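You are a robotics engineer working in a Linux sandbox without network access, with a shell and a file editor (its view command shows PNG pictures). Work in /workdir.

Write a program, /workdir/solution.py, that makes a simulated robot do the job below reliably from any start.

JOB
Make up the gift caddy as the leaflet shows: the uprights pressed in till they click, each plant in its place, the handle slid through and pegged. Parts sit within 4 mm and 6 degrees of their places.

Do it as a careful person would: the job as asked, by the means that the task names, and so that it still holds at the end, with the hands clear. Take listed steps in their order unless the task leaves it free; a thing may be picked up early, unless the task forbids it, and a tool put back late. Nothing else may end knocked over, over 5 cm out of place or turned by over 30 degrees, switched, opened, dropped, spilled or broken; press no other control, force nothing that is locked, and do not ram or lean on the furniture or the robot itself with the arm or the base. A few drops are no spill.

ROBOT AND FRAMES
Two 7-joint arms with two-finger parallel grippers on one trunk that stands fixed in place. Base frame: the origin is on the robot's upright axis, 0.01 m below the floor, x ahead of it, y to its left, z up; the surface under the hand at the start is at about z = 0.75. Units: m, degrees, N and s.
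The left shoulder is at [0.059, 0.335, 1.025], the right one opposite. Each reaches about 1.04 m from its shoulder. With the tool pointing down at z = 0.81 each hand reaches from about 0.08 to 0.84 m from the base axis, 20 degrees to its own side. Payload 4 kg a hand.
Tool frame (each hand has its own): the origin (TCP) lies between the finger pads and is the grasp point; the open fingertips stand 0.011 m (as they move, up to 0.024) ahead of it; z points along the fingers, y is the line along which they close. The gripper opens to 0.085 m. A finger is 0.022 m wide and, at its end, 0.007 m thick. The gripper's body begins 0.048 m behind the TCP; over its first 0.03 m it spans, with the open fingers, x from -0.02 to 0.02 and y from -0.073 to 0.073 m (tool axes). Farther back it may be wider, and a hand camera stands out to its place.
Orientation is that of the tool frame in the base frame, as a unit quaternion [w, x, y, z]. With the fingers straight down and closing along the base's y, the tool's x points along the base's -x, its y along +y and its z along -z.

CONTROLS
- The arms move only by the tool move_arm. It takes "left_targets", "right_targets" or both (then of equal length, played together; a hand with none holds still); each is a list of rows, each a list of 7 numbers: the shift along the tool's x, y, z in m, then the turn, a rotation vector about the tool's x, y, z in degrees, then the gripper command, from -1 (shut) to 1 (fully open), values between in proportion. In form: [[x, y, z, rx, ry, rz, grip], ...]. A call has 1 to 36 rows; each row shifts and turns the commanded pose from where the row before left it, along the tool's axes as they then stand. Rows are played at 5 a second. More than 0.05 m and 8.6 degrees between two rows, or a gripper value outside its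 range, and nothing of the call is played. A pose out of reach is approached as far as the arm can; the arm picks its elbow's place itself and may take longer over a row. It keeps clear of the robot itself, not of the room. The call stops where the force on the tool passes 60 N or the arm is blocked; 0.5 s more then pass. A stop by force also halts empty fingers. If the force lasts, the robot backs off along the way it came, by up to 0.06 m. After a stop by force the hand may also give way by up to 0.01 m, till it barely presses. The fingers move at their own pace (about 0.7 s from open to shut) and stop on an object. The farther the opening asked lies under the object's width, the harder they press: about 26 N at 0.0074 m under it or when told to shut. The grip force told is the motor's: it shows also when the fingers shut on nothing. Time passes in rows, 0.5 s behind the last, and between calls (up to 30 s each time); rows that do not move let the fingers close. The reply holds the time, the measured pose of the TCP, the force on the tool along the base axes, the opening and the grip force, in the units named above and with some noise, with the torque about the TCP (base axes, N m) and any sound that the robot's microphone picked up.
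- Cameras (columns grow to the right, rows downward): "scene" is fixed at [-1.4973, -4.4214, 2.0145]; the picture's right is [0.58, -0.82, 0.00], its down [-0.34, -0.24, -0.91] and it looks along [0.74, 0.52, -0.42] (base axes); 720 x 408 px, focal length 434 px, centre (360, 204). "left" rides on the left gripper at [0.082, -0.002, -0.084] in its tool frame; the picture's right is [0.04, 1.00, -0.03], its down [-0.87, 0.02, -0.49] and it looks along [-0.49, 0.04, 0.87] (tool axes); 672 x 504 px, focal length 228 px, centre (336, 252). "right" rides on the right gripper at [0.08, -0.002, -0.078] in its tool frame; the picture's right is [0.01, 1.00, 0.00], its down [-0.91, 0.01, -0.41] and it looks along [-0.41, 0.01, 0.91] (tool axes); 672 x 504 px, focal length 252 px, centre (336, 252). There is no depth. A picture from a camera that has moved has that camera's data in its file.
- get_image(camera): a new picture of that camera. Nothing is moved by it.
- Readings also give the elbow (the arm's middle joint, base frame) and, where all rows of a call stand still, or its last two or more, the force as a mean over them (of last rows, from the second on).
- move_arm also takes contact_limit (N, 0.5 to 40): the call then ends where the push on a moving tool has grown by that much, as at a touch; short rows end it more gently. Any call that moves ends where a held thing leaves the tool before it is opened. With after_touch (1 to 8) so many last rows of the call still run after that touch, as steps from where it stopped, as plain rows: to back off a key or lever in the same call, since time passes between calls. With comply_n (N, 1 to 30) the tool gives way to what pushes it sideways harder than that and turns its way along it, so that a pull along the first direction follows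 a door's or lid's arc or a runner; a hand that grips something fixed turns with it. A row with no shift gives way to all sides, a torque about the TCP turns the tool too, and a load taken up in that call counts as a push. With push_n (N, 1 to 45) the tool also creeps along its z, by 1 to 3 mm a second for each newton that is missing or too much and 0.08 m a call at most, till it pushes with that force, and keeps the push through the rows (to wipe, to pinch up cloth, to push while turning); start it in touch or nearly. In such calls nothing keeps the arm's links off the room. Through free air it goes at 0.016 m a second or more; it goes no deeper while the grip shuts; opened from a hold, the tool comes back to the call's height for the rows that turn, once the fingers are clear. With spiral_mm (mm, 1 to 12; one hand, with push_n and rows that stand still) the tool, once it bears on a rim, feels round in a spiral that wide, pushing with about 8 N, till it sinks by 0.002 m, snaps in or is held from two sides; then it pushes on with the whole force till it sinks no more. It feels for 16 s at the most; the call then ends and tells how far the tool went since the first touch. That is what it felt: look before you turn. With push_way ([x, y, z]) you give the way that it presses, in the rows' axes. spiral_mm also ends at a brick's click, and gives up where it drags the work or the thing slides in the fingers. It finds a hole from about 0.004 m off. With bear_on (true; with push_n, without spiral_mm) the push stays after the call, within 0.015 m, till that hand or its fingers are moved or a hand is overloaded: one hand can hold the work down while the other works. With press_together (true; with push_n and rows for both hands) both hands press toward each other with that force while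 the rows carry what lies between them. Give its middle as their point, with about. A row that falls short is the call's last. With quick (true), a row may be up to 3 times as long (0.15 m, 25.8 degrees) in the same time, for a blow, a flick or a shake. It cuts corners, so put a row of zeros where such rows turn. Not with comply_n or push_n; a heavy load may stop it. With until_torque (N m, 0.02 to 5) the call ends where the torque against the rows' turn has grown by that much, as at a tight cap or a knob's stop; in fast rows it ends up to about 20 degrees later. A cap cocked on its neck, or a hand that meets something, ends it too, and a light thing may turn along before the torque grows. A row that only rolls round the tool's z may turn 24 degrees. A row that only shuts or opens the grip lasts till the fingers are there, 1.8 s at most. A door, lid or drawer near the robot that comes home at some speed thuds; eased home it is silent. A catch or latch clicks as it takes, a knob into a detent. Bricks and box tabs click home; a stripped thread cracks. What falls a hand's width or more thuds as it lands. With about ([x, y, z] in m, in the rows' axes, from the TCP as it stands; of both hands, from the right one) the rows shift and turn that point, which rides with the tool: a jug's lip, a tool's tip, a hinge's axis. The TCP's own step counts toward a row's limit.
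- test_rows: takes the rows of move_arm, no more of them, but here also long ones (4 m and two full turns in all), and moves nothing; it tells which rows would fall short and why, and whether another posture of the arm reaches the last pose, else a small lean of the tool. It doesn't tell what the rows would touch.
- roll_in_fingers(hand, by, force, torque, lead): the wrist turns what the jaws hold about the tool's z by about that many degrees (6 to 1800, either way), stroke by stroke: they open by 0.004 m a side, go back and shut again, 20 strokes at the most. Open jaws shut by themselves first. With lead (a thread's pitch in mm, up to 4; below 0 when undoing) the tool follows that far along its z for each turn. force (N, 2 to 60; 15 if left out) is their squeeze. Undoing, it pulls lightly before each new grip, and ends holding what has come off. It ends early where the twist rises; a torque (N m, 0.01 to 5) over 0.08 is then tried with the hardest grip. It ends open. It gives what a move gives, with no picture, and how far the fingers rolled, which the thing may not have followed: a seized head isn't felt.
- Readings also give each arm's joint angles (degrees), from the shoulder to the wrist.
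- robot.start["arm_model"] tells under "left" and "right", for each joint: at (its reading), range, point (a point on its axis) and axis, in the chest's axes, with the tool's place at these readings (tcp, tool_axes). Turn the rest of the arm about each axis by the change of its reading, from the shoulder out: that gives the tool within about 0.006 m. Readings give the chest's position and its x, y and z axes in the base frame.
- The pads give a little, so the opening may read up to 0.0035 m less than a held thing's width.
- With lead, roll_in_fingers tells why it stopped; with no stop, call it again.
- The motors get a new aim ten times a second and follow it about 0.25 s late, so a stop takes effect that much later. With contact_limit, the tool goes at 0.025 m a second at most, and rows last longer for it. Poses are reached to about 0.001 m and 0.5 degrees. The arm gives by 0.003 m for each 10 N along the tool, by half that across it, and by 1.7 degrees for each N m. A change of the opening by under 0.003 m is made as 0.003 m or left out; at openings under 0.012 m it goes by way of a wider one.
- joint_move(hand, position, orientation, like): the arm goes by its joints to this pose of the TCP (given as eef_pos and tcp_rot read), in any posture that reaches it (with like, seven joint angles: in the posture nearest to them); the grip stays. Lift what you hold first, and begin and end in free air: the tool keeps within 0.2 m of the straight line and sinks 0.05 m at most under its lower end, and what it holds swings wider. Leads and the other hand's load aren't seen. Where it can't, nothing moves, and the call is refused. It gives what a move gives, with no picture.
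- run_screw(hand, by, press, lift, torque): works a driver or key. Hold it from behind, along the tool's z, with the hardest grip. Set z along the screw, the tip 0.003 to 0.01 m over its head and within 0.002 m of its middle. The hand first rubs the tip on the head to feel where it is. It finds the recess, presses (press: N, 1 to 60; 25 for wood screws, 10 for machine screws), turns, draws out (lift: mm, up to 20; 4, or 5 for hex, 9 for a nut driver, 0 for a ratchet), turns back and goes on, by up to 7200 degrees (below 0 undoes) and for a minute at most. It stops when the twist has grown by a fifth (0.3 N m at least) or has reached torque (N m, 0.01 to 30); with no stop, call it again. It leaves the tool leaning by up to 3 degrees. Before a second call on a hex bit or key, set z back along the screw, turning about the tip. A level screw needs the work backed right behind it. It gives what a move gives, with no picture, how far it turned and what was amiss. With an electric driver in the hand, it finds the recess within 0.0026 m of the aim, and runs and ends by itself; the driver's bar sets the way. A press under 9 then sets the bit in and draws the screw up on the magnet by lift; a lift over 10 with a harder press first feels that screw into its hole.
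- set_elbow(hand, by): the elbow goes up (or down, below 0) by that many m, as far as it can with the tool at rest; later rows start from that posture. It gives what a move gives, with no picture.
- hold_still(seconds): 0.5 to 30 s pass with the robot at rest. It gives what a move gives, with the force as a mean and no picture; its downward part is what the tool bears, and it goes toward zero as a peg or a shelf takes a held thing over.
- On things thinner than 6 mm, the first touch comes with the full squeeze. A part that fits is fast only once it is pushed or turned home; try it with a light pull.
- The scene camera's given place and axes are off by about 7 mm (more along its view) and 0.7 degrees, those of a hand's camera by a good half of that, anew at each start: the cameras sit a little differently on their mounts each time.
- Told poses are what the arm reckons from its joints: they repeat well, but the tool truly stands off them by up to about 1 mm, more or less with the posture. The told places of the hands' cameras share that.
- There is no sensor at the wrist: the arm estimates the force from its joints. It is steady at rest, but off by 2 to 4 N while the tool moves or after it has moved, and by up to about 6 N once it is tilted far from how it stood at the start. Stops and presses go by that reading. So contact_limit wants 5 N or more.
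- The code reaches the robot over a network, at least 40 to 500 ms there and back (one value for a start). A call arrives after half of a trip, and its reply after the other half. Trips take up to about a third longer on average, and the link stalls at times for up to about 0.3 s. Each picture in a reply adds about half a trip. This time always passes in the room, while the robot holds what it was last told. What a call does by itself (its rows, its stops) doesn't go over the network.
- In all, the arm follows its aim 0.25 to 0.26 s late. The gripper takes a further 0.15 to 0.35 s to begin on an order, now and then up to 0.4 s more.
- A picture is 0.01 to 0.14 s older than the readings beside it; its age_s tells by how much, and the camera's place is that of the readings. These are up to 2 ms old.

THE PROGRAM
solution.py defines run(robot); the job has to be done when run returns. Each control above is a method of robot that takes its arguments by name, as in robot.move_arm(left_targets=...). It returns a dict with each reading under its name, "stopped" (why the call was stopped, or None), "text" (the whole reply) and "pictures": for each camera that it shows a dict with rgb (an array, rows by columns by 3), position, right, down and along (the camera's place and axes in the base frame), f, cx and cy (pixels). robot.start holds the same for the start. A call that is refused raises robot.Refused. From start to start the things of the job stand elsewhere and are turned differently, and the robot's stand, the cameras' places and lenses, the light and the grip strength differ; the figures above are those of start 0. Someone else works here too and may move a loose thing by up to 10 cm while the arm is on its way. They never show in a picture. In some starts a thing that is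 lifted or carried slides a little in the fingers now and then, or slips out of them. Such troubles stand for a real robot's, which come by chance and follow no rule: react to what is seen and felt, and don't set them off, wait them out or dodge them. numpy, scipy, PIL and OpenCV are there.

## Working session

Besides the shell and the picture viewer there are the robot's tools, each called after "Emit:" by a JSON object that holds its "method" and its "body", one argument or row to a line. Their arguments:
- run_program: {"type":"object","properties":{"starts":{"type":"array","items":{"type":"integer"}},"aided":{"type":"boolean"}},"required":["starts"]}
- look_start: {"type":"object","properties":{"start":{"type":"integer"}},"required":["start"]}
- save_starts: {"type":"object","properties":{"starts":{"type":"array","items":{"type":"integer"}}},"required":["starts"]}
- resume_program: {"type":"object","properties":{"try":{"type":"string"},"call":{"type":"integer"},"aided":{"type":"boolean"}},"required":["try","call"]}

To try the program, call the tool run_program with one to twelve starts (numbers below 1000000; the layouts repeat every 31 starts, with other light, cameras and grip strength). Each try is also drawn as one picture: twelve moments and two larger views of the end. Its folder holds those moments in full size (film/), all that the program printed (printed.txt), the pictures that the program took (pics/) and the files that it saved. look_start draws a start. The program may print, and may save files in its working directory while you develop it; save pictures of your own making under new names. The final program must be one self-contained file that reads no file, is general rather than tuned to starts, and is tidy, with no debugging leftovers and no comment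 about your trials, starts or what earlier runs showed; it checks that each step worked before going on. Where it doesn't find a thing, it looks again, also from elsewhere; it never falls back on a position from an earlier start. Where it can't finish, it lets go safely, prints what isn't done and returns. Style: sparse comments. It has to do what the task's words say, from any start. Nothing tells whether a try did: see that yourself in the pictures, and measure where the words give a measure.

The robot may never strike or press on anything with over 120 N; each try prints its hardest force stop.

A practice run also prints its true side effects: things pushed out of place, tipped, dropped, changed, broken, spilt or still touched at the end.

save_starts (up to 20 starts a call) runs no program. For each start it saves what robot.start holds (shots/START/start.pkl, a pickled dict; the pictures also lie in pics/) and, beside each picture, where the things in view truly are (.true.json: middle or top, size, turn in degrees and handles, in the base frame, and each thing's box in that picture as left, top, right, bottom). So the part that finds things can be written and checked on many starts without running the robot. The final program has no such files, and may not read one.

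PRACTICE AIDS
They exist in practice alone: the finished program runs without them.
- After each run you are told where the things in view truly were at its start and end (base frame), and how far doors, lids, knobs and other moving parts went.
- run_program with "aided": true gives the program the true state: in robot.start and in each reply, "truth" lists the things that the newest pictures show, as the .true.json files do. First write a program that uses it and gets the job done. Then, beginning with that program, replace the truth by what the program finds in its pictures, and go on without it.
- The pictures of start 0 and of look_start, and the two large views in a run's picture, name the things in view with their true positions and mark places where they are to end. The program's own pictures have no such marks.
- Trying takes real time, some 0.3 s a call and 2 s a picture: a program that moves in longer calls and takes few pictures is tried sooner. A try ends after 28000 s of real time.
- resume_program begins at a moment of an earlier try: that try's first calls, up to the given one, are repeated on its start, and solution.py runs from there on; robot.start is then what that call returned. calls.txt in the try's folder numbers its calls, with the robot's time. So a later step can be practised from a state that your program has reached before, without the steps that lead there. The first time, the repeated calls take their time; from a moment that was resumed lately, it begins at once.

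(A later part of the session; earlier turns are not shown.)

Emit:
{"method": "run_program", "body": {
  "starts": [97,98,99,100,101,102,103,104,105,106,107,108],
  "aided": true
}}

```text
start 97: the program ran to its end; ended at 2082 s after 962 calls; force stops 0; side effects: none; picture: runs/047_start97/film.png
truly, at the start (base frame, m): plant caddy middle [0.686, -0.099, 0.763], turned -117.0 degrees; mini heather middle [0.599, 0.227, 0.812], turned -127.0 degrees; mini cyclamen middle [0.498, 0.219, 0.801], turned 99.0 degrees; mini heather middle [0.571, 0.117, 0.809], turned -173.0 degrees; mini heather middle [0.466, 0.331, 0.809], turned 178.0 degrees; mini cyclamen middle [0.617, 0.372, 0.801], turned -77.0 degrees; mini heather middle [0.685, 0.236, 0.812], turned -96.0 degrees; handle peg middle [0.474, -0.179, 0.765], turned -136.0 degrees; handle peg middle [0.751, -0.394, 0.765], turned 41.0 degrees; handle bar middle [0.512, -0.083, 0.753], turned -81.0 degrees; handle upright middle [0.511, -0.337, 0.84], turned 119.0 degrees; handle upright middle [0.541, -0.393, 0.84], turned 119.0 degrees; parts holder middle [0.546, -0.402, 0.756], turned -61.0 degrees
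truly, at the end (base frame, m): plant caddy middle [0.686, -0.099, 0.763], turned -117.0 degrees; mini heather middle [0.678, -0.018, 0.818], turned -170.0 degrees; mini cyclamen middle [0.726, -0.118, 0.807], turned 118.0 degrees; mini heather middle [0.616, -0.141, 0.815], turned 127.0 degrees; mini heather middle [0.755, -0.059, 0.815], turned 147.0 degrees; mini cyclamen middle [0.649, -0.08, 0.807], turned -150.0 degrees; mini heather middle [0.693, -0.179, 0.818], turned -73.0 degrees; handle peg middle [0.628, -0.216, 0.91], turned -148.0 degrees; handle peg middle [0.745, 0.019, 0.91], turned 59.0 degrees; handle bar middle [0.686, -0.099, 0.906], turned -116.0 degrees; handle upright middle [0.736, 0.001, 0.842], turned 64.0 degrees; handle upright middle [0.636, -0.199, 0.842], turned 64.0 degrees; baby pumpkin middle [0.48, 0.697, 0.762], turned 126.0 degrees
truly, parts that move: card punnet right inner wall turns from 90 (shut) to 0 (open) degrees: -0 at the start, -0 to -0 on the way, -0 at the end; card punnet right outer wall turns from 90 (shut) to 0 (open) degrees: 0 at the start, 0 to 0 on the way, 0 at the end; card punnet right front ear turns from 90 (shut) to 0 (open) degrees: 0 at the start, 0 to 0 on the way, 0 at the end; card punnet right wall top turns from 90 (shut) to 0 (open) degrees: -0 at the start, -0 to -0 on the way, -0 at the end
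Setback: the white heather slipped out of the fingers
Setback: the white heather is gone from its place
Setback: the white heather slipped out of the fingers
Setback: the white heather: no way to take it
Setback: the white heather: no way to take it
Setback: the white heather has turned in the fingers
The gift caddy is made up.

start 98: the program ran to its end; ended at 1315 s after 630 calls; force stops 0; side effects: none; picture: runs/047_start98/film.png
truly, at the start (base frame, m): plant caddy middle [0.532, -0.196, 0.753], turned 86.0 degrees; mini heather middle [0.666, 0.136, 0.806], turned 52.0 degrees; mini cyclamen middle [0.497, 0.081, 0.795], turned -98.0 degrees; mini heather middle [0.553, 0.019, 0.803], turned 137.0 degrees; mini heather middle [0.683, 0.216, 0.803], turned 109.0 degrees; mini cyclamen middle [0.395, 0.076, 0.795], turned 10.0 degrees; mini heather middle [0.492, 0.192, 0.806], turned 60.0 degrees; handle peg middle [0.455, -0.613, 0.755], turned -52.0 degrees; handle bar middle [0.401, -0.133, 0.743], turned 75.0 degrees; handle upright middle [0.62, -0.406, 0.837], turned 53.0 degrees; handle upright middle [0.578, -0.461, 0.837], turned 53.0 degrees; parts holder middle [0.572, -0.469, 0.746], turned -127.0 degrees; leaflet middle [0.862, -0.158, 0.872], turned -105.0 degrees
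truly, at the end (base frame, m): plant caddy middle [0.532, -0.196, 0.753], turned 86.0 degrees; mini heather middle [0.49, -0.121, 0.812], turned 33.0 degrees; mini cyclamen middle [0.485, -0.193, 0.801], turned -116.0 degrees; mini heather middle [0.584, -0.126, 0.81], turned 111.0 degrees; mini heather middle [0.482, -0.264, 0.81], turned 44.0 degrees; mini cyclamen middle [0.578, -0.2, 0.801], turned -27.0 degrees; mini heather middle [0.573, -0.271, 0.812], turned -34.0 degrees; handle peg middle [0.524, -0.337, 0.912], turned -173.0 degrees; handle peg middle [0.542, -0.054, 0.912], turned 7.0 degrees; handle bar middle [0.533, -0.196, 0.908], turned 86.0 degrees; handle upright middle [0.54, -0.075, 0.839], turned 86.0 degrees; handle upright middle [0.525, -0.316, 0.839], turned 86.0 degrees; corner cap middle [0.338, -1.077, 0.85], turned -96.0 degrees; card punnet right front ear middle [0.525, 0.788, 0.733], turned to 0.0 degrees (shut 90.0, open 0.0)
truly, parts that move: card punnet right inner wall turns from 90 (shut) to 0 (open) degrees: -0 at the start, -0 to -0 on the way, -0 at the end; card punnet right front ear turns from 90 (shut) to 0 (open) degrees: 0 at the start, 0 to 0 on the way, 0 at the end
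Setback: the peg slipped out of the fingers
The gift caddy is made up.

start 99: the program ran to its end; ended at 940 s after 501 calls; force stops 0; side effects: none; picture: runs/047_start99/film.png
truly, at the start (base frame, m): plant caddy middle [0.64, -0.187, 0.753], turned 134.0 degrees; mini heather middle [0.613, 0.13, 0.805], turned -142.0 degrees; mini cyclamen middle [0.627, 0.264, 0.794], turned -149.0 degrees; mini heather middle [0.645, 0.013, 0.802], turned -165.0 degrees; mini heather middle [0.776, 0.147, 0.802], turned -36.0 degrees; mini cyclamen middle [0.537, 0.282, 0.794], turned 156.0 degrees; mini heather middle [0.528, 0.11, 0.805], turned -31.0 degrees; handle peg middle [0.463, -0.374, 0.754], turned -4.0 degrees; handle bar middle [0.452, -0.188, 0.742], turned -96.0 degrees; handle upright middle [0.552, -0.388, 0.835], turned 100.0 degrees; handle upright middle [0.564, -0.456, 0.835], turned 100.0 degrees; parts holder middle [0.566, -0.466, 0.745], turned -80.0 degrees
truly, at the end (base frame, m): plant caddy middle [0.64, -0.187, 0.753], turned 134.0 degrees; mini heather middle [0.557, -0.169, 0.811], turned -128.0 degrees; mini cyclamen middle [0.608, -0.219, 0.8], turned -146.0 degrees; mini heather middle [0.623, -0.104, 0.808], turned -120.0 degrees; mini heather middle [0.657, -0.273, 0.808], turned -98.0 degrees; mini cyclamen middle [0.673, -0.156, 0.8], turned 110.0 degrees; mini heather middle [0.725, -0.207, 0.811], turned -62.0 degrees; handle peg middle [0.541, -0.088, 0.911], turned 116.0 degrees; handle bar middle [0.641, -0.188, 0.906], turned -45.0 degrees; handle upright middle [0.556, -0.102, 0.838], turned 135.0 degrees; handle upright middle [0.724, -0.273, 0.838], turned 134.0 degrees
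truly, parts that move: card punnet right inner wall turns from 90 (shut) to 0 (open) degrees: -0 at the start, -0 to -0 on the way, -0 at the end; card punnet right front ear turns from 90 (shut) to 0 (open) degrees: 0 at the start, 0 to 0 on the way, 0 at the end; card punnet right outer wall turns from 90 (shut) to 0 (open) degrees: 0 at the start, 0 to 0 on the way, 0 at the end
The gift caddy is made up.

start 100: the program ran to its end; ended at 1374 s after 734 calls; force stops 0; side effects: none; picture: runs/047_start100/film.png
truly, at the start (base frame, m): plant caddy middle [0.724, -0.287, 0.754], turned -91.0 degrees; mini heather middle [0.777, 0.186, 0.805], turned -177.0 degrees; mini cyclamen middle [0.571, 0.05, 0.794], turned -55.0 degrees; mini heather middle [0.607, 0.158, 0.802], turned 173.0 degrees; mini heather middle [0.72, 0.089, 0.802], turned -114.0 degrees; mini cyclamen middle [0.825, -0.018, 0.794], turned 103.0 degrees; mini heather middle [0.67, -0.089, 0.805], turned 114.0 degrees; handle peg middle [0.587, -0.71, 0.756], turned -159.0 degrees; handle peg middle [0.644, -0.525, 0.756], turned 54.0 degrees; handle bar middle [0.566, -0.3, 0.744], turned -83.0 degrees; handle upright middle [0.736, -0.475, 0.835], turned 82.0 degrees; handle upright middle [0.73, -0.542, 0.835], turned 84.0 degrees; parts holder middle [0.729, -0.552, 0.747], turned -96.0 degrees
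truly, at the end (base frame, m): plant caddy middle [0.725, -0.288, 0.754], turned -91.0 degrees; mini heather middle [0.679, -0.217, 0.811], turned 167.0 degrees; mini cyclamen middle [0.771, -0.288, 0.8], turned -101.0 degrees; mini heather middle [0.677, -0.356, 0.809], turned 110.0 degrees; mini heather middle [0.773, -0.22, 0.809], turned -121.0 degrees; mini cyclamen middle [0.68, -0.285, 0.8], turned 104.0 degrees; mini heather middle [0.768, -0.358, 0.811], turned 97.0 degrees; handle peg middle [0.729, -0.151, 0.908], turned -116.0 degrees; handle bar middle [0.725, -0.289, 0.904], turned -92.0 degrees; handle upright middle [0.728, -0.171, 0.837], turned 88.0 degrees; handle upright middle [0.722, -0.404, 0.837], turned 89.0 degrees
truly, parts that move: card punnet right front ear turns from 90 (shut) to 0 (open) degrees: 0 at the start, 0 to 0 on the way, 0 at the end; card punnet right inner wall turns from 90 (shut) to 0 (open) degrees: -0 at the start, -0 to -0 on the way, -0 at the end; card punnet right wall top turns from 90 (shut) to 0 (open) degrees: -0 at the start, -0 to -0 on the way, -0 at the end; card punnet right outer wall turns from 90 (shut) to 0 (open) degrees: 0 at the start, 0 to 0 on the way, 0 at the end; card punnet right back ear turns from 90 (shut) to 0 (open) degrees: -0 at the start, -0 to -0 on the way, -0 at the end
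Setback: no view of the work
The gift caddy is made up.

start 101: the program ran to its end; ended at 1050 s after 548 calls; force stops 0; side effects: none; picture: runs/047_start101/film.png
truly, at the start (base frame, m): plant caddy middle [0.568, -0.139, 0.75], turned -83.0 degrees; mini heather middle [0.631, 0.057, 0.8], turned -45.0 degrees; mini cyclamen middle [0.527, 0.342, 0.789], turned 71.0 degrees; mini heather middle [0.559, 0.045, 0.797], turned 40.0 degrees; mini heather middle [0.748, 0.23, 0.797], turned -6.0 degrees; mini cyclamen middle [0.584, 0.203, 0.789], turned -59.0 degrees; mini heather middle [0.437, 0.266, 0.8], turned 21.0 degrees; handle peg middle [0.68, -0.322, 0.752], turned 147.0 degrees; handle peg middle [0.709, -0.239, 0.752], turned 132.0 degrees; handle bar middle [0.436, -0.118, 0.74], turned -85.0 degrees; handle upright middle [0.545, -0.396, 0.829], turned 83.0 degrees; handle upright middle [0.536, -0.461, 0.829], turned 83.0 degrees; parts holder middle [0.535, -0.471, 0.743], turned -97.0 degrees; leaflet middle [0.917, -0.163, 0.871], turned -72.0 degrees
truly, at the end (base frame, m): plant caddy middle [0.569, -0.139, 0.75], turned -83.0 degrees; mini heather middle [0.62, -0.201, 0.806], turned -130.0 degrees; mini cyclamen middle [0.524, -0.146, 0.796], turned -12.0 degrees; mini heather middle [0.605, -0.065, 0.804], turned -119.0 degrees; mini heather middle [0.535, -0.213, 0.804], turned -72.0 degrees; mini cyclamen middle [0.614, -0.134, 0.796], turned -82.0 degrees; mini heather middle [0.515, -0.076, 0.806], turned -62.0 degrees; handle peg middle [0.587, -0.272, 0.901], turned 157.0 degrees; handle peg middle [0.552, -0.006, 0.901], turned -161.0 degrees; handle bar middle [0.569, -0.139, 0.896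], turned -82.0 degrees; handle upright middle [0.583, -0.252, 0.831], turned 97.0 degrees; handle upright middle [0.554, -0.026, 0.831], turned 98.0 degrees; baby pumpkin middle [0.489, 0.691, 0.749], turned 60.0 degrees; card punnet right inner wall middle [0.507, 0.768, 0.732], turned to -0.0 degrees (shut 90.0, open 0.0)
truly, parts that move: card punnet right inner wall turns from 90 (shut) to 0 (open) degrees: -0 at the start, -0 to -0 on the way, -0 at the end; card punnet right front ear turns from 90 (shut) to 0 (open) degrees: 0 at the start, 0 to 0 on the way, 0 at the end; card punnet right wall top turns from 90 (shut) to 0 (open) degrees: -0 at the start, -0 to -0 on the way, -0 at the end; card punnet right outer wall turns from 90 (shut) to 0 (open) degrees: 0 at the start, 0 to 0 on the way, 0 at the end
Setback: the white heather slipped out of the fingers
The gift caddy is made up.

start 102: the program ran to its end; ended at 1199 s after 610 calls; force stops 0; side effects: none; picture: runs/047_start102/film.png
truly, at the start (base frame, m): plant caddy middle [0.655, -0.126, 0.753], turned 94.0 degrees; mini heather middle [0.686, 0.151, 0.805], turned 75.0 degrees; mini cyclamen middle [0.494, 0.12, 0.794], turned 71.0 degrees; mini heather middle [0.598, 0.111, 0.802], turned 154.0 degrees; mini heather middle [0.633, 0.321, 0.802], turned 177.0 degrees; mini cyclamen middle [0.69, 0.057, 0.794], turned -81.0 degrees; mini heather middle [0.719, 0.262, 0.805], turned 178.0 degrees; handle peg middle [0.53, -0.53, 0.754], turned 10.0 degrees; handle peg middle [0.607, -0.373, 0.754], turned -66.0 degrees; handle bar middle [0.49, -0.135, 0.742], turned -86.0 degrees; handle upright middle [0.713, -0.327, 0.835], turned 89.0 degrees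; handle upright middle [0.711, -0.396, 0.835], turned 89.0 degrees; parts holder middle [0.711, -0.406, 0.745], turned -91.0 degrees
truly, at the end (base frame, m): plant caddy middle [0.655, -0.126, 0.753], turned 94.0 degrees; mini heather middle [0.705, -0.195, 0.811], turned -40.0 degrees; mini cyclamen middle [0.701, -0.124, 0.8], turned 14.0 degrees; mini heather middle [0.696, -0.053, 0.808], turned 129.0 degrees; mini heather middle [0.614, -0.2, 0.808], turned 123.0 degrees; mini cyclamen middle [0.609, -0.129, 0.8], turned -79.0 degrees; mini heather middle [0.604, -0.057, 0.811], turned -153.0 degrees; handle peg middle [0.647, 0.014, 0.91], turned 13.0 degrees; handle peg middle [0.665, -0.267, 0.91], turned -62.0 degrees; handle bar middle [0.656, -0.127, 0.906], turned -86.0 degrees; handle upright middle [0.663, -0.246, 0.837], turned 94.0 degrees; handle upright middle [0.648, -0.007, 0.837], turned 94.0 degrees; baby pumpkin middle [0.479, 0.677, 0.75], turned 20.0 degrees
truly, parts that move: card punnet right front ear turns from 90 (shut) to 0 (open) degrees: 0 at the start, 0 to 0 on the way, 0 at the end; card punnet right inner wall turns from 90 (shut) to 0 (open) degrees: -0 at the start, -0 to -0 on the way, -0 at the end; card punnet right wall top turns from 90 (shut) to 0 (open) degrees: -0 at the start, -0 to -0 on the way, -0 at the end; card punnet right outer wall turns from 90 (shut) to 0 (open) degrees: 0 at the start, 0 to 0 on the way, 0 at the end
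Setback: the white heather isn't where it was
Setback: the fingers didn't close on the handle
The gift caddy is made up.

start 103: the program ran to its end; ended at 1694 s after 827 calls; force stops 0; side effects: none; picture: runs/047_start103/film.png
truly, at the start (base frame, m): plant caddy middle [0.687, -0.124, 0.768], turned -84.0 degrees; mini heather middle [0.546, 0.281, 0.821], turned 6.0 degrees; mini cyclamen middle [0.882, 0.236, 0.809], turned -84.0 degrees; mini heather middle [0.483, 0.123, 0.818], turned 136.0 degrees; mini heather middle [0.729, 0.332, 0.818], turned -112.0 degrees; mini cyclamen middle [0.649, 0.057, 0.809], turned -143.0 degrees; mini heather middle [0.666, 0.195, 0.821], turned 105.0 degrees; handle peg middle [0.717, -0.382, 0.77], turned -146.0 degrees; handle peg middle [0.776, -0.388, 0.77], turned 88.0 degrees; handle bar middle [0.552, -0.156, 0.757], turned -87.0 degrees; handle upright middle [0.634, -0.372, 0.851], turned 88.0 degrees; handle upright middle [0.631, -0.441, 0.851], turned 88.0 degrees; parts holder middle [0.631, -0.452, 0.76], turned -92.0 degrees; leaflet middle [0.929, -0.212, 0.874], turned -80.0 degrees
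truly, at the end (base frame, m): plant caddy middle [0.688, -0.128, 0.768], turned -84.0 degrees; mini heather middle [0.635, -0.061, 0.827], turned 1.0 degrees; mini cyclamen middle [0.641, -0.135, 0.816], turned -25.0 degrees; mini heather middle [0.727, -0.053, 0.824], turned 98.0 degrees; mini heather middle [0.65, -0.206, 0.824], turned 178.0 degrees; mini cyclamen middle [0.734, -0.123, 0.816], turned -152.0 degrees; mini heather middle [0.742, -0.196, 0.827], turned 126.0 degrees; handle peg middle [0.673, 0.015, 0.927], turned -78.0 degrees; handle peg middle [0.702, -0.267, 0.927], turned 169.0 degrees; handle bar middle [0.688, -0.127, 0.922], turned -84.0 degrees; handle upright middle [0.701, -0.248, 0.853], turned 96.0 degrees; handle upright middle [0.675, -0.009, 0.853], turned 96.0 degrees; baby pumpkin middle [0.483, 0.645, 0.765], turned 75.0 degrees; card punnet right front ear middle [0.511, 0.813, 0.748], turned to 0.0 degrees (shut 90.0, open 0.0)
truly, parts that move: card punnet right inner wall turns from 90 (shut) to 0 (open) degrees: -0 at the start, -0 to -0 on the way, -0 at the end; card punnet right front ear turns from 90 (shut) to 0 (open) degrees: 0 at the start, 0 to 0 on the way, 0 at the end; card punnet right outer wall turns from 90 (shut) to 0 (open) degrees: 0 at the start, 0 to 0 on the way, 0 at the end; card punnet right back ear turns from 90 (shut) to 0 (open) degrees: -0 at the start, -0 to -0 on the way, -0 at the end; card punnet right wall top turns from 90 (shut) to 0 (open) degrees: -0 at the start, -0 to -0 on the way, -0 at the end
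Setback: the red cyclamen slipped out of the fingers
Setback: the red cyclamen can't be made out in the fingers
Setback: the red cyclamen has turned in the fingers
Setback: the handle is gone from its place
The gift caddy is made up.

start 104: the program ran to its end; ended at 845 s after 488 calls; force stops 0; side effects: none; picture: runs/047_start104/film.png
truly, at the start (base frame, m): plant caddy middle [0.553, -0.307, 0.768], turned -84.0 degrees; mini heather middle [0.687, 0.012, 0.818], turned 117.0 degrees; mini cyclamen middle [0.531, 0.058, 0.807], turned 64.0 degrees; mini heather middle [0.617, -0.036, 0.815], turned -129.0 degrees; mini heather middle [0.4, -0.372, 0.815], turned -10.0 degrees; mini cyclamen middle [0.688, -0.088, 0.807], turned -56.0 degrees; mini heather middle [0.657, 0.13, 0.818], turned -7.0 degrees; handle peg middle [0.75, -0.523, 0.769], turned -46.0 degrees; handle peg middle [0.363, -0.453, 0.769], turned -39.0 degrees; handle bar middle [0.42, -0.145, 0.758], turned -99.0 degrees; handle upright middle [0.481, -0.496, 0.847], turned 107.0 degrees; handle upright middle [0.5, -0.559, 0.847], turned 107.0 degrees; parts holder middle [0.503, -0.569, 0.761], turned -73.0 degrees
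truly, at the end (base frame, m): plant caddy middle [0.553, -0.307, 0.768], turned -83.0 degrees; mini heather middle [0.606, -0.369, 0.824], turned 48.0 degrees; mini cyclamen middle [0.599, -0.303, 0.813], turned 26.0 degrees; mini heather middle [0.589, -0.233, 0.821], turned -120.0 degrees; mini heather middle [0.517, -0.379, 0.821], turned 89.0 degrees; mini cyclamen middle [0.509, -0.313, 0.813], turned -80.0 degrees; mini heather middle [0.502, -0.243, 0.824], turned 13.0 degrees; handle peg middle [0.539, -0.172, 0.919], turned -32.0 degrees; handle bar middle [0.553, -0.306, 0.915], turned -84.0 degrees; handle upright middle [0.54, -0.193, 0.849], turned 97.0 degrees; handle upright middle [0.566, -0.421, 0.849], turned 97.0 degrees; parts holder middle [0.503, -0.569, 0.761], turned -73.0 degrees
truly, parts that move: card punnet right front ear turns from 90 (shut) to 0 (open) degrees: 0 at the start, 0 to 0 on the way, 0 at the end; card punnet right inner wall turns from 90 (shut) to 0 (open) degrees: -0 at the start, -0 to -0 on the way, -0 at the end; card punnet right wall top turns from 90 (shut) to 0 (open) degrees: -0 at the start, -0 to -0 on the way, -0 at the end; card punnet front wall turns from 90 (shut) to 0 (open) degrees: -0 at the start, -0 to -0 on the way, -0 at the end
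The gift caddy is made up.

start 105: the program ran to its end; ended at 866 s after 500 calls; force stops 0; side effects: none; picture: runs/047_start105/film.png
truly, at the start (base frame, m): plant caddy middle [0.561, -0.303, 0.758], turned 15.0 degrees; mini heather middle [0.564, -0.122, 0.804], turned -41.0 degrees; mini cyclamen middle [0.474, 0.079, 0.794], turned -13.0 degrees; mini heather middle [0.763, -0.011, 0.802], turned -8.0 degrees; mini heather middle [0.698, -0.072, 0.802], turned 160.0 degrees; mini cyclamen middle [0.567, -0.008, 0.794], turned -99.0 degrees; mini heather middle [0.423, 0.207, 0.804], turned -117.0 degrees; handle peg middle [0.519, -0.452, 0.759], turned 75.0 degrees; handle peg middle [0.658, -0.539, 0.759], turned 24.0 degrees; handle bar middle [0.391, -0.203, 0.749], turned -98.0 degrees; handle upright middle [0.422, -0.491, 0.831], turned 80.0 degrees; handle upright middle [0.413, -0.551, 0.831], turned 82.0 degrees; parts holder middle [0.412, -0.561, 0.752], turned -98.0 degrees; leaflet middle [0.894, -0.347, 0.879], turned -105.0 degrees
truly, at the end (base frame, m): plant caddy middle [0.561, -0.303, 0.758], turned 15.0 degrees; mini heather middle [0.511, -0.36, 0.81], turned -41.0 degrees; mini cyclamen middle [0.55, -0.265, 0.8], turned -41.0 degrees; mini heather middle [0.489, -0.282, 0.807], turned -147.0 degrees; mini heather middle [0.632, -0.325, 0.807], turned 161.0 degrees; mini cyclamen middle [0.573, -0.342, 0.8], turned -129.0 degrees; mini heather middle [0.613, -0.246, 0.81], turned -176.0 degrees; handle peg middle [0.442, -0.336, 0.897], turned 136.0 degrees; handle bar middle [0.562, -0.302, 0.893], turned -164.0 degrees; handle upright middle [0.46, -0.331, 0.833], turned 16.0 degrees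; handle upright middle [0.663, -0.275, 0.833], turned -165.0 degrees; parts holder middle [0.412, -0.561, 0.752], turned -98.0 degrees; baby pumpkin middle [0.49, 0.567, 0.758], turned 99.0 degrees; card punnet right front ear middle [0.526, 0.683, 0.741], turned to 0.0 degrees (shut 90.0, open 0.0); card punnet front wall middle [0.535, 0.806, 0.741], turned to -0.0 degrees (shut 90.0, open 0.0)
truly, parts that move: card punnet right front ear turns from 90 (shut) to 0 (open) degrees: 0 at the start, 0 to 0 on the way, 0 at the end; card punnet right inner wall turns from 90 (shut) to 0 (open) degrees: -0 at the start, -0 to -0 on the way, -0 at the end; card punnet front wall turns from 90 (shut) to 0 (open) degrees: -0 at the start, -0 to -0 on the way, -0 at the end; card punnet right wall top turns from 90 (shut) to 0 (open) degrees: -0 at the start, -0 to -0 on the way, -0 at the end; card punnet right back ear turns from 90 (shut) to 0 (open) degrees: -0 at the start, -0 to -0 on the way, -0 at the end; card punnet right outer wall turns from 90 (shut) to 0 (open) degrees: 0 at the start, 0 to 0 on the way, 0 at the end
The gift caddy is made up.

start 106: the program ran to its end; ended at 1196 s after 570 calls; force stops 0; side effects: none; picture: runs/047_start106/film.png
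truly, at the start (base frame, m): plant caddy middle [0.536, -0.241, 0.768], turned -113.0 degrees; mini heather middle [0.569, 0.238, 0.818], turned -118.0 degrees; mini cyclamen middle [0.463, 0.226, 0.808], turned 142.0 degrees; mini heather middle [0.542, 0.085, 0.816], turned 164.0 degrees; mini heather middle [0.442, -0.003, 0.816], turned -78.0 degrees; mini cyclamen middle [0.463, 0.082, 0.808], turned -38.0 degrees; mini heather middle [0.657, 0.052, 0.818], turned 130.0 degrees; handle peg middle [0.548, -0.712, 0.77], turned -66.0 degrees; handle peg middle [0.419, -0.488, 0.77], turned -62.0 degrees; handle bar middle [0.368, -0.243, 0.758], turned -94.0 degrees; handle upright middle [0.571, -0.5, 0.848], turned 89.0 degrees; handle upright middle [0.57, -0.566, 0.848], turned 89.0 degrees; parts holder middle [0.57, -0.577, 0.761], turned -91.0 degrees
truly, at the end (base frame, m): plant caddy middle [0.536, -0.241, 0.768], turned -113.0 degrees; mini heather middle [0.521, -0.159, 0.825], turned -143.0 degrees; mini cyclamen middle [0.496, -0.224, 0.814], turned 148.0 degrees; mini heather middle [0.467, -0.286, 0.822], turned 91.0 degrees; mini heather middle [0.604, -0.197, 0.822], turned -103.0 degrees; mini cyclamen middle [0.577, -0.257, 0.814], turned -76.0 degrees; mini heather middle [0.55, -0.321, 0.825], turned 44.0 degrees; handle peg middle [0.588, -0.117, 0.92], turned -89.0 degrees; handle peg middle [0.482, -0.366, 0.92], turned -55.0 degrees; handle bar middle [0.535, -0.241, 0.915], turned 67.0 degrees; handle upright middle [0.581, -0.135, 0.85], turned 67.0 degrees; handle upright middle [0.49, -0.347, 0.85], turned 67.0 degrees; baby pumpkin middle [0.459, 0.589, 0.766], turned 11.0 degrees; card punnet right front ear middle [0.483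, 0.733, 0.749], turned to 0.0 degrees (shut 90.0, open 0.0); card punnet front wall middle [0.487, 0.856, 0.749], turned to -0.0 degrees (shut 90.0, open 0.0)
truly, parts that move: card punnet right inner wall turns from 90 (shut) to 0 (open) degrees: -0 at the start, -0 to -0 on the way, -0 at the end; card punnet right wall top turns from 90 (shut) to 0 (open) degrees: -0 at the start, -0 to -0 on the way, -0 at the end; card punnet right front ear turns from 90 (shut) to 0 (open) degrees: 0 at the start, 0 to 0 on the way, 0 at the end; card punnet front wall turns from 90 (shut) to 0 (open) degrees: -0 at the start, -0 to -0 on the way, -0 at the end; card punnet right outer wall turns from 90 (shut) to 0 (open) degrees: 0 at the start, 0 to 0 on the way, 0 at the end; card punnet right back ear turns from 90 (shut) to 0 (open) degrees: -0 at the start, -0 to -0 on the way, -0 at the end
Setback: the purple heather slipped out of the fingers
The gift caddy is made up.

start 107: the program ran to its end; ended at 983 s after 503 calls; force stops 0; side effects: none; picture: runs/047_start107/film.png
truly, at the start (base frame, m): plant caddy middle [0.69, -0.283, 0.762], turned -72.0 degrees; mini heather middle [0.783, -0.054, 0.81], turned -23.0 degrees; mini cyclamen middle [0.708, 0.156, 0.799], turned -114.0 degrees; mini heather middle [0.561, -0.072, 0.807], turned -100.0 degrees; mini heather middle [0.582, 0.154, 0.807], turned 102.0 degrees; mini cyclamen middle [0.547, 0.05, 0.799], turned -85.0 degrees; mini heather middle [0.759, 0.058, 0.81], turned -121.0 degrees; handle peg middle [0.51, -0.38, 0.764], turned -97.0 degrees; handle peg middle [0.7, -0.546, 0.764], turned 39.0 degrees; handle bar middle [0.502, -0.123, 0.753], turned 90.0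 degrees; handle upright middle [0.623, -0.516, 0.837], turned 91.0 degrees; handle upright middle [0.624, -0.578, 0.837], turned 91.0 degrees; parts holder middle [0.624, -0.588, 0.756], turned -89.0 degrees
truly, at the end (base frame, m): plant caddy middle [0.691, -0.283, 0.762], turned -72.0 degrees; mini heather middle [0.75, -0.332, 0.815], turned -96.0 degrees; mini cyclamen middle [0.651, -0.295, 0.805], turned -155.0 degrees; mini heather middle [0.71, -0.209, 0.813], turned -139.0 degrees; mini heather middle [0.671, -0.356, 0.813], turned 43.0 degrees; mini cyclamen middle [0.73, -0.271, 0.805], turned -126.0 degrees; mini heather middle [0.631, -0.234, 0.815], turned -88.0 degrees; handle peg middle [0.652, -0.161, 0.905], turned -32.0 degrees; handle bar middle [0.691, -0.282, 0.901], turned 108.0 degrees; handle upright middle [0.658, -0.18, 0.839], turned 108.0 degrees; handle upright middle [0.724, -0.386, 0.839], turned 108.0 degrees
truly, parts that move: card punnet right front ear turns from 90 (shut) to 0 (open) degrees: 0 at the start, 0 to 0 on the way, 0 at the end; card punnet right inner wall turns from 90 (shut) to 0 (open) degrees: -0 at the start, -0 to -0 on the way, -0 at the end; card punnet right wall top turns from 90 (shut) to 0 (open) degrees: -0 at the start, -0 to -0 on the way, -0 at the end; card punnet front wall turns from 90 (shut) to 0 (open) degrees: -0 at the start, -0 to -0 on the way, -0 at the end; card punnet right outer wall turns from 90 (shut) to 0 (open) degrees: 0 at the start, 0 to 0 on the way, 0 at the end
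The gift caddy is made up.

start 108: the program ran to its end; ended at 945 s after 505 calls; force stops 0; side effects: none; picture: runs/047_start108/film.png
truly, at the start (base frame, m): plant caddy middle [0.659, -0.093, 0.761], turned -102.0 degrees; mini heather middle [0.699, 0.135, 0.809], turned -141.0 degrees; mini cyclamen middle [0.522, 0.277, 0.799], turned -122.0 degrees; mini heather middle [0.544, 0.08, 0.806], turned 176.0 degrees; mini heather middle [0.593, 0.237, 0.806], turned 89.0 degrees; mini cyclamen middle [0.682, 0.334, 0.799], turned 121.0 degrees; mini heather middle [0.548, 0.374, 0.809], turned -88.0 degrees; handle peg middle [0.788, -0.127, 0.763], turned -40.0 degrees; handle peg middle [0.663, -0.517, 0.763], turned 124.0 degrees; handle bar middle [0.526, -0.179, 0.752], turned 91.0 degrees; handle upright middle [0.732, -0.319, 0.836], turned 73.0 degrees; handle upright middle [0.713, -0.379, 0.836], turned 73.0 degrees
truly, at the end (base frame, m): plant caddy middle [0.66, -0.092, 0.761], turned -102.0 degrees; mini heather middle [0.687, -0.164, 0.815], turned -138.0 degrees; mini cyclamen middle [0.701, -0.101, 0.804], turned -73.0 degrees; mini heather middle [0.713, -0.037, 0.812], turned 149.0 degrees; mini heather middle [0.607, -0.148, 0.812], turned 106.0 degrees; mini cyclamen middle [0.62, -0.083, 0.804], turned 96.0 degrees; mini heather middle [0.631, -0.019, 0.815], turned -161.0 degrees; handle peg middle [0.633, -0.218, 0.905], turned 23.0 degrees; handle peg middle [0.686, 0.033, 0.905], turned 143.0 degrees; handle bar middle [0.659, -0.092, 0.901], turned 78.0 degrees; handle upright middle [0.682, 0.015, 0.838], turned 78.0 degrees; handle upright middle [0.638, -0.199, 0.838], turned 78.0 degrees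; baby pumpkin middle [0.543, 0.714, 0.761], turned 89.0 degrees
truly, parts that move: card punnet right inner wall turns from 90 (shut) to 0 (open) degrees: -0 at the start, -0 to -0 on the way, -0 at the end; card punnet right wall top turns from 90 (shut) to 0 (open) degrees: -0 at the start, -0 to -0 on the way, -0 at the end; card punnet right front ear turns from 90 (shut) to 0 (open) degrees: 0 at the start, 0 to 0 on the way, 0 at the end
The gift caddy is made up.
```

```bash
cd /workdir/dev && python verify.py 047; wc -l p*.py debug.py; cat build.sh
```

```text
047_start100 pla xy2.2 z1.0 t0 | upr xy1.4 z0.3 t0 | bar xy1.0 z0.9 t0 | peg xy1.8 z1.9 t0
047_start101 pla xy1.9 z0.5 t0 | upr xy1.4 z0.2 t0 | bar xy0.0 z1.6 t0 | peg xy1.7 z1.6 t0
047_start102 pla xy2.1 z0.5 t0 | upr xy1.5 z0.7 t0 | bar xy1.4 z0.2 t0 | peg xy1.9 z1.4 t0
047_start103 pla xy2.1 z0.5 t0 | upr xy1.1 z0.0 t0 | bar xy1.0 z1.2 t0 | peg xy2.1 z1.5 t0
047_start104 pla xy2.3 z0.2 t0 | upr xy1.3 z0.6 t0 | bar xy1.0 z0.7 t0 | peg xy2.6 z1.7 t0
047_start105 pla xy2.3 z0.5 t0 | upr xy1.5 z1.0 t0 | bar xy1.4 z0.8 t0 | peg xy2.9 z1.3 t0
047_start106 pla xy2.3 z0.2 t0 | upr xy0.9 z0.6 t0 | bar xy1.0 z1.7 t0 | peg xy1.3 z1.7 t0
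047_start107 pla xy2.0 z0.3 t0 | upr xy0.6 z0.7 t0 | bar xy1.0 z0.5 t0 | peg xy1.8 z1.2 t0
047_start108 pla xy2.2 z0.4 t0 | upr xy0.7 z0.1 t0 | bar xy1.0 z0.6 t0 | peg xy0.8 z1.3 t0
047_start97 pla xy2.1 z0.5 t0 | upr xy0.8 z0.8 t0 | bar xy0.0 z0.4 t0 | peg xy1.6 z1.2 t0
047_start98 pla xy2.3 z0.6 t0 | upr xy1.6 z0.7 t0 | bar xy1.0 z0.8 t0 | peg xy2.0 z2.0 t0
047_start99 pla xy1.7 z0.3 t0 | upr xy1.6 z1.4 t0 | bar xy1.4 z0.7 t0 | peg xy2.7 z0.9 t0
   278 p1_geom.py
   121 p2_vision.py
   411 p2b_parts.py
   219 p3_arm.py
   329 p4_scene.py
   350 p5_plan.py
   532 p6_job.py
    13 pegstat.py
    73 debug.py
  2326 total
#!/bin/bash
cd /workdir/dev
cat p1_geom.py p2_vision.py p2b_parts.py p3_arm.py p4_scene.py p5_plan.py p6_job.py "$@" > ../solution.py
python -c "import ast;ast.parse(open('../solution.py').read())" && wc -l ../solution.py
```

```bash
cd /workdir/dev && cat debug.py
```

```text
import pickle, time, traceback
_T0 = time.time()
_log = open("log.txt", "w", buffering=1)
_D = dict(rig=None, job=None, n=0, views=[], truth={})
_NAME = {'upright':'handle upright','handle':'handle bar','peg':'handle peg','caddy':'plant caddy','white heather':'mini heather','purple heather':'mini heather','red cyclamen':'mini cyclamen'}
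def _f(w):
    if isinstance(w, np.ndarray): return '[' + ' '.join('%.1f' % v for v in w.ravel()) + ']'
    if isinstance(w, (float, np.floating)): return '%.4g' % w
    if isinstance(w, Errand): return '%s %s %s w%.0f lean %d short %.0f worth %.1f' % (w.arm.name, w.thing.shape.name, _f(w.thing.pose[:2, 3] * 1000), w.grip.width * 1000, w.grip.lean, w.short * 1000, w.worth)
    if isinstance(w, Exception): return 'EXC ' + traceback.format_exc()
    if isinstance(w, Seat): return 'seat ' + _f(w.at * 1000)
    return str(w)
def _err(th):
    P = th.solid.balls()[0]; L = th.shape.solid.balls()[0]; c = th.point(*(L.min(0) + L.max(0)) / 2)
    T = [t for t in _D['rig'].reply.get('truth') or [] if t['name'] == _NAME.get(th.shape.name) and 'centre' in t]
    if not T: return ''
    t = min(T, key=lambda t: dist(t['centre'], c))
    return 'err %s tilt %s' % (_f((c - t['centre']) * 1000), t.get('tilt'))
def note(*w):
    if isinstance(w[0], (bool, np.bool_)):
        if not w[0]: return
        w = w[1:]
    if len(w) == 4 and isinstance(w[1], Thing):
        th, b = w[1], w[3]
        w = (w[0], th.shape.name, 'q%.2f' % w[2], 'd', (th.pose - b)[:3, 3] * 1000, rotvec(th.pose[:3, :3] @ b[:3, :3].T), _err(th))
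    print('%d %.0f' % (_D['n'], _D['rig'].reply['time_s']), *map(_f, w), file=_log)
_call = Rig.call
def _c(self, control, **a):
    _D['rig'] = self; _D['n'] += 1
    if _D['n'] > 1200 or time.time() - _T0 > 2700: raise KeyboardInterrupt
    r = _call(self, control, **a)
    if (r.get('stopped') and 'as much as was asked' not in r['stopped']) or r.get('heard'): note(' *', control, str(r.get('stopped'))[:90], r.get('heard'), [(round(x.width*1000,1), x.squeeze) for x in self.arms.values() if x.width<0.08])
    return r
Rig.call = _c
_snap = Arm.snap
def _s(self):
    v = _snap(self); job = _D['job']; S = job.scene
    things = [(t.shape.name, t.pose, t.scale) for t in ([S.caddy, S.leaflet, *S.loose] if S.caddy else []) if t]
    _D['views'].append(dict(n=_D['n'], hand=self.name, png=cv2.imencode('.png', v.rgb)[1], f=v.f, centre=v.centre + 0.5, told=v.told, tool=v.tool, blind=list(vars(v.blind).values()),
        lens=(self.lens.correction, self.lens.cast), things=things, seats=[(s.part and s.part.pose, s.done) for s in S.seats], table=S.table, scale=S.scale, truth=self.rig.reply.get('truth'),
        held={a.name: S.things.index(a.held) for a in job.arms if a.held and a.held in S.things}, clutter=list(vars(S.clutter).values()), lenses={a.name:(a.lens.correction,a.lens.cast) for a in job.arms}, pose=self.pose, width=self.width))
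    return v
Arm.snap = _s
_init = Job.__init__
def _i(self, robot):
    _D['job'] = self; _init(self, robot); _D['rig'] = self.rig
Job.__init__ = _i
_must = Trouble.__init__
def _t(self, *a):
    _must(self, *a); note('TROUBLE', *a)
Trouble.__init__ = _t
_run = run
def run(robot):
    t0 = time.process_time()
    try: _run(robot)
    except BaseException: traceback.print_exc(file=_log); print(traceback.format_exc()[-300:])
    note('END cpu', time.process_time() - t0, ''.join('0?1'[bool(s.part)+bool(s.done)] for s in _D['job'].scene.seats))
    pickle.dump(_D['views'], open('views.pkl', 'wb'))

_watch = Job.watch
def _w(self, arm, probes, *a):
    v = _watch(self, arm, probes, *a); note('watch', arm.name, (v.eye - probes.mean(0)) * 1000); return v
Job.watch = _w

_adv = Job.advance
def _a(self):
    pickle.dump(_D['views'], open('views.pkl', 'wb')) if _D['n'] % 7 == 0 else None
    _adv(self)
Job.advance = _a
TIME_LIMIT, STALLS = 2300, 5
#Arm.grip = _g
```

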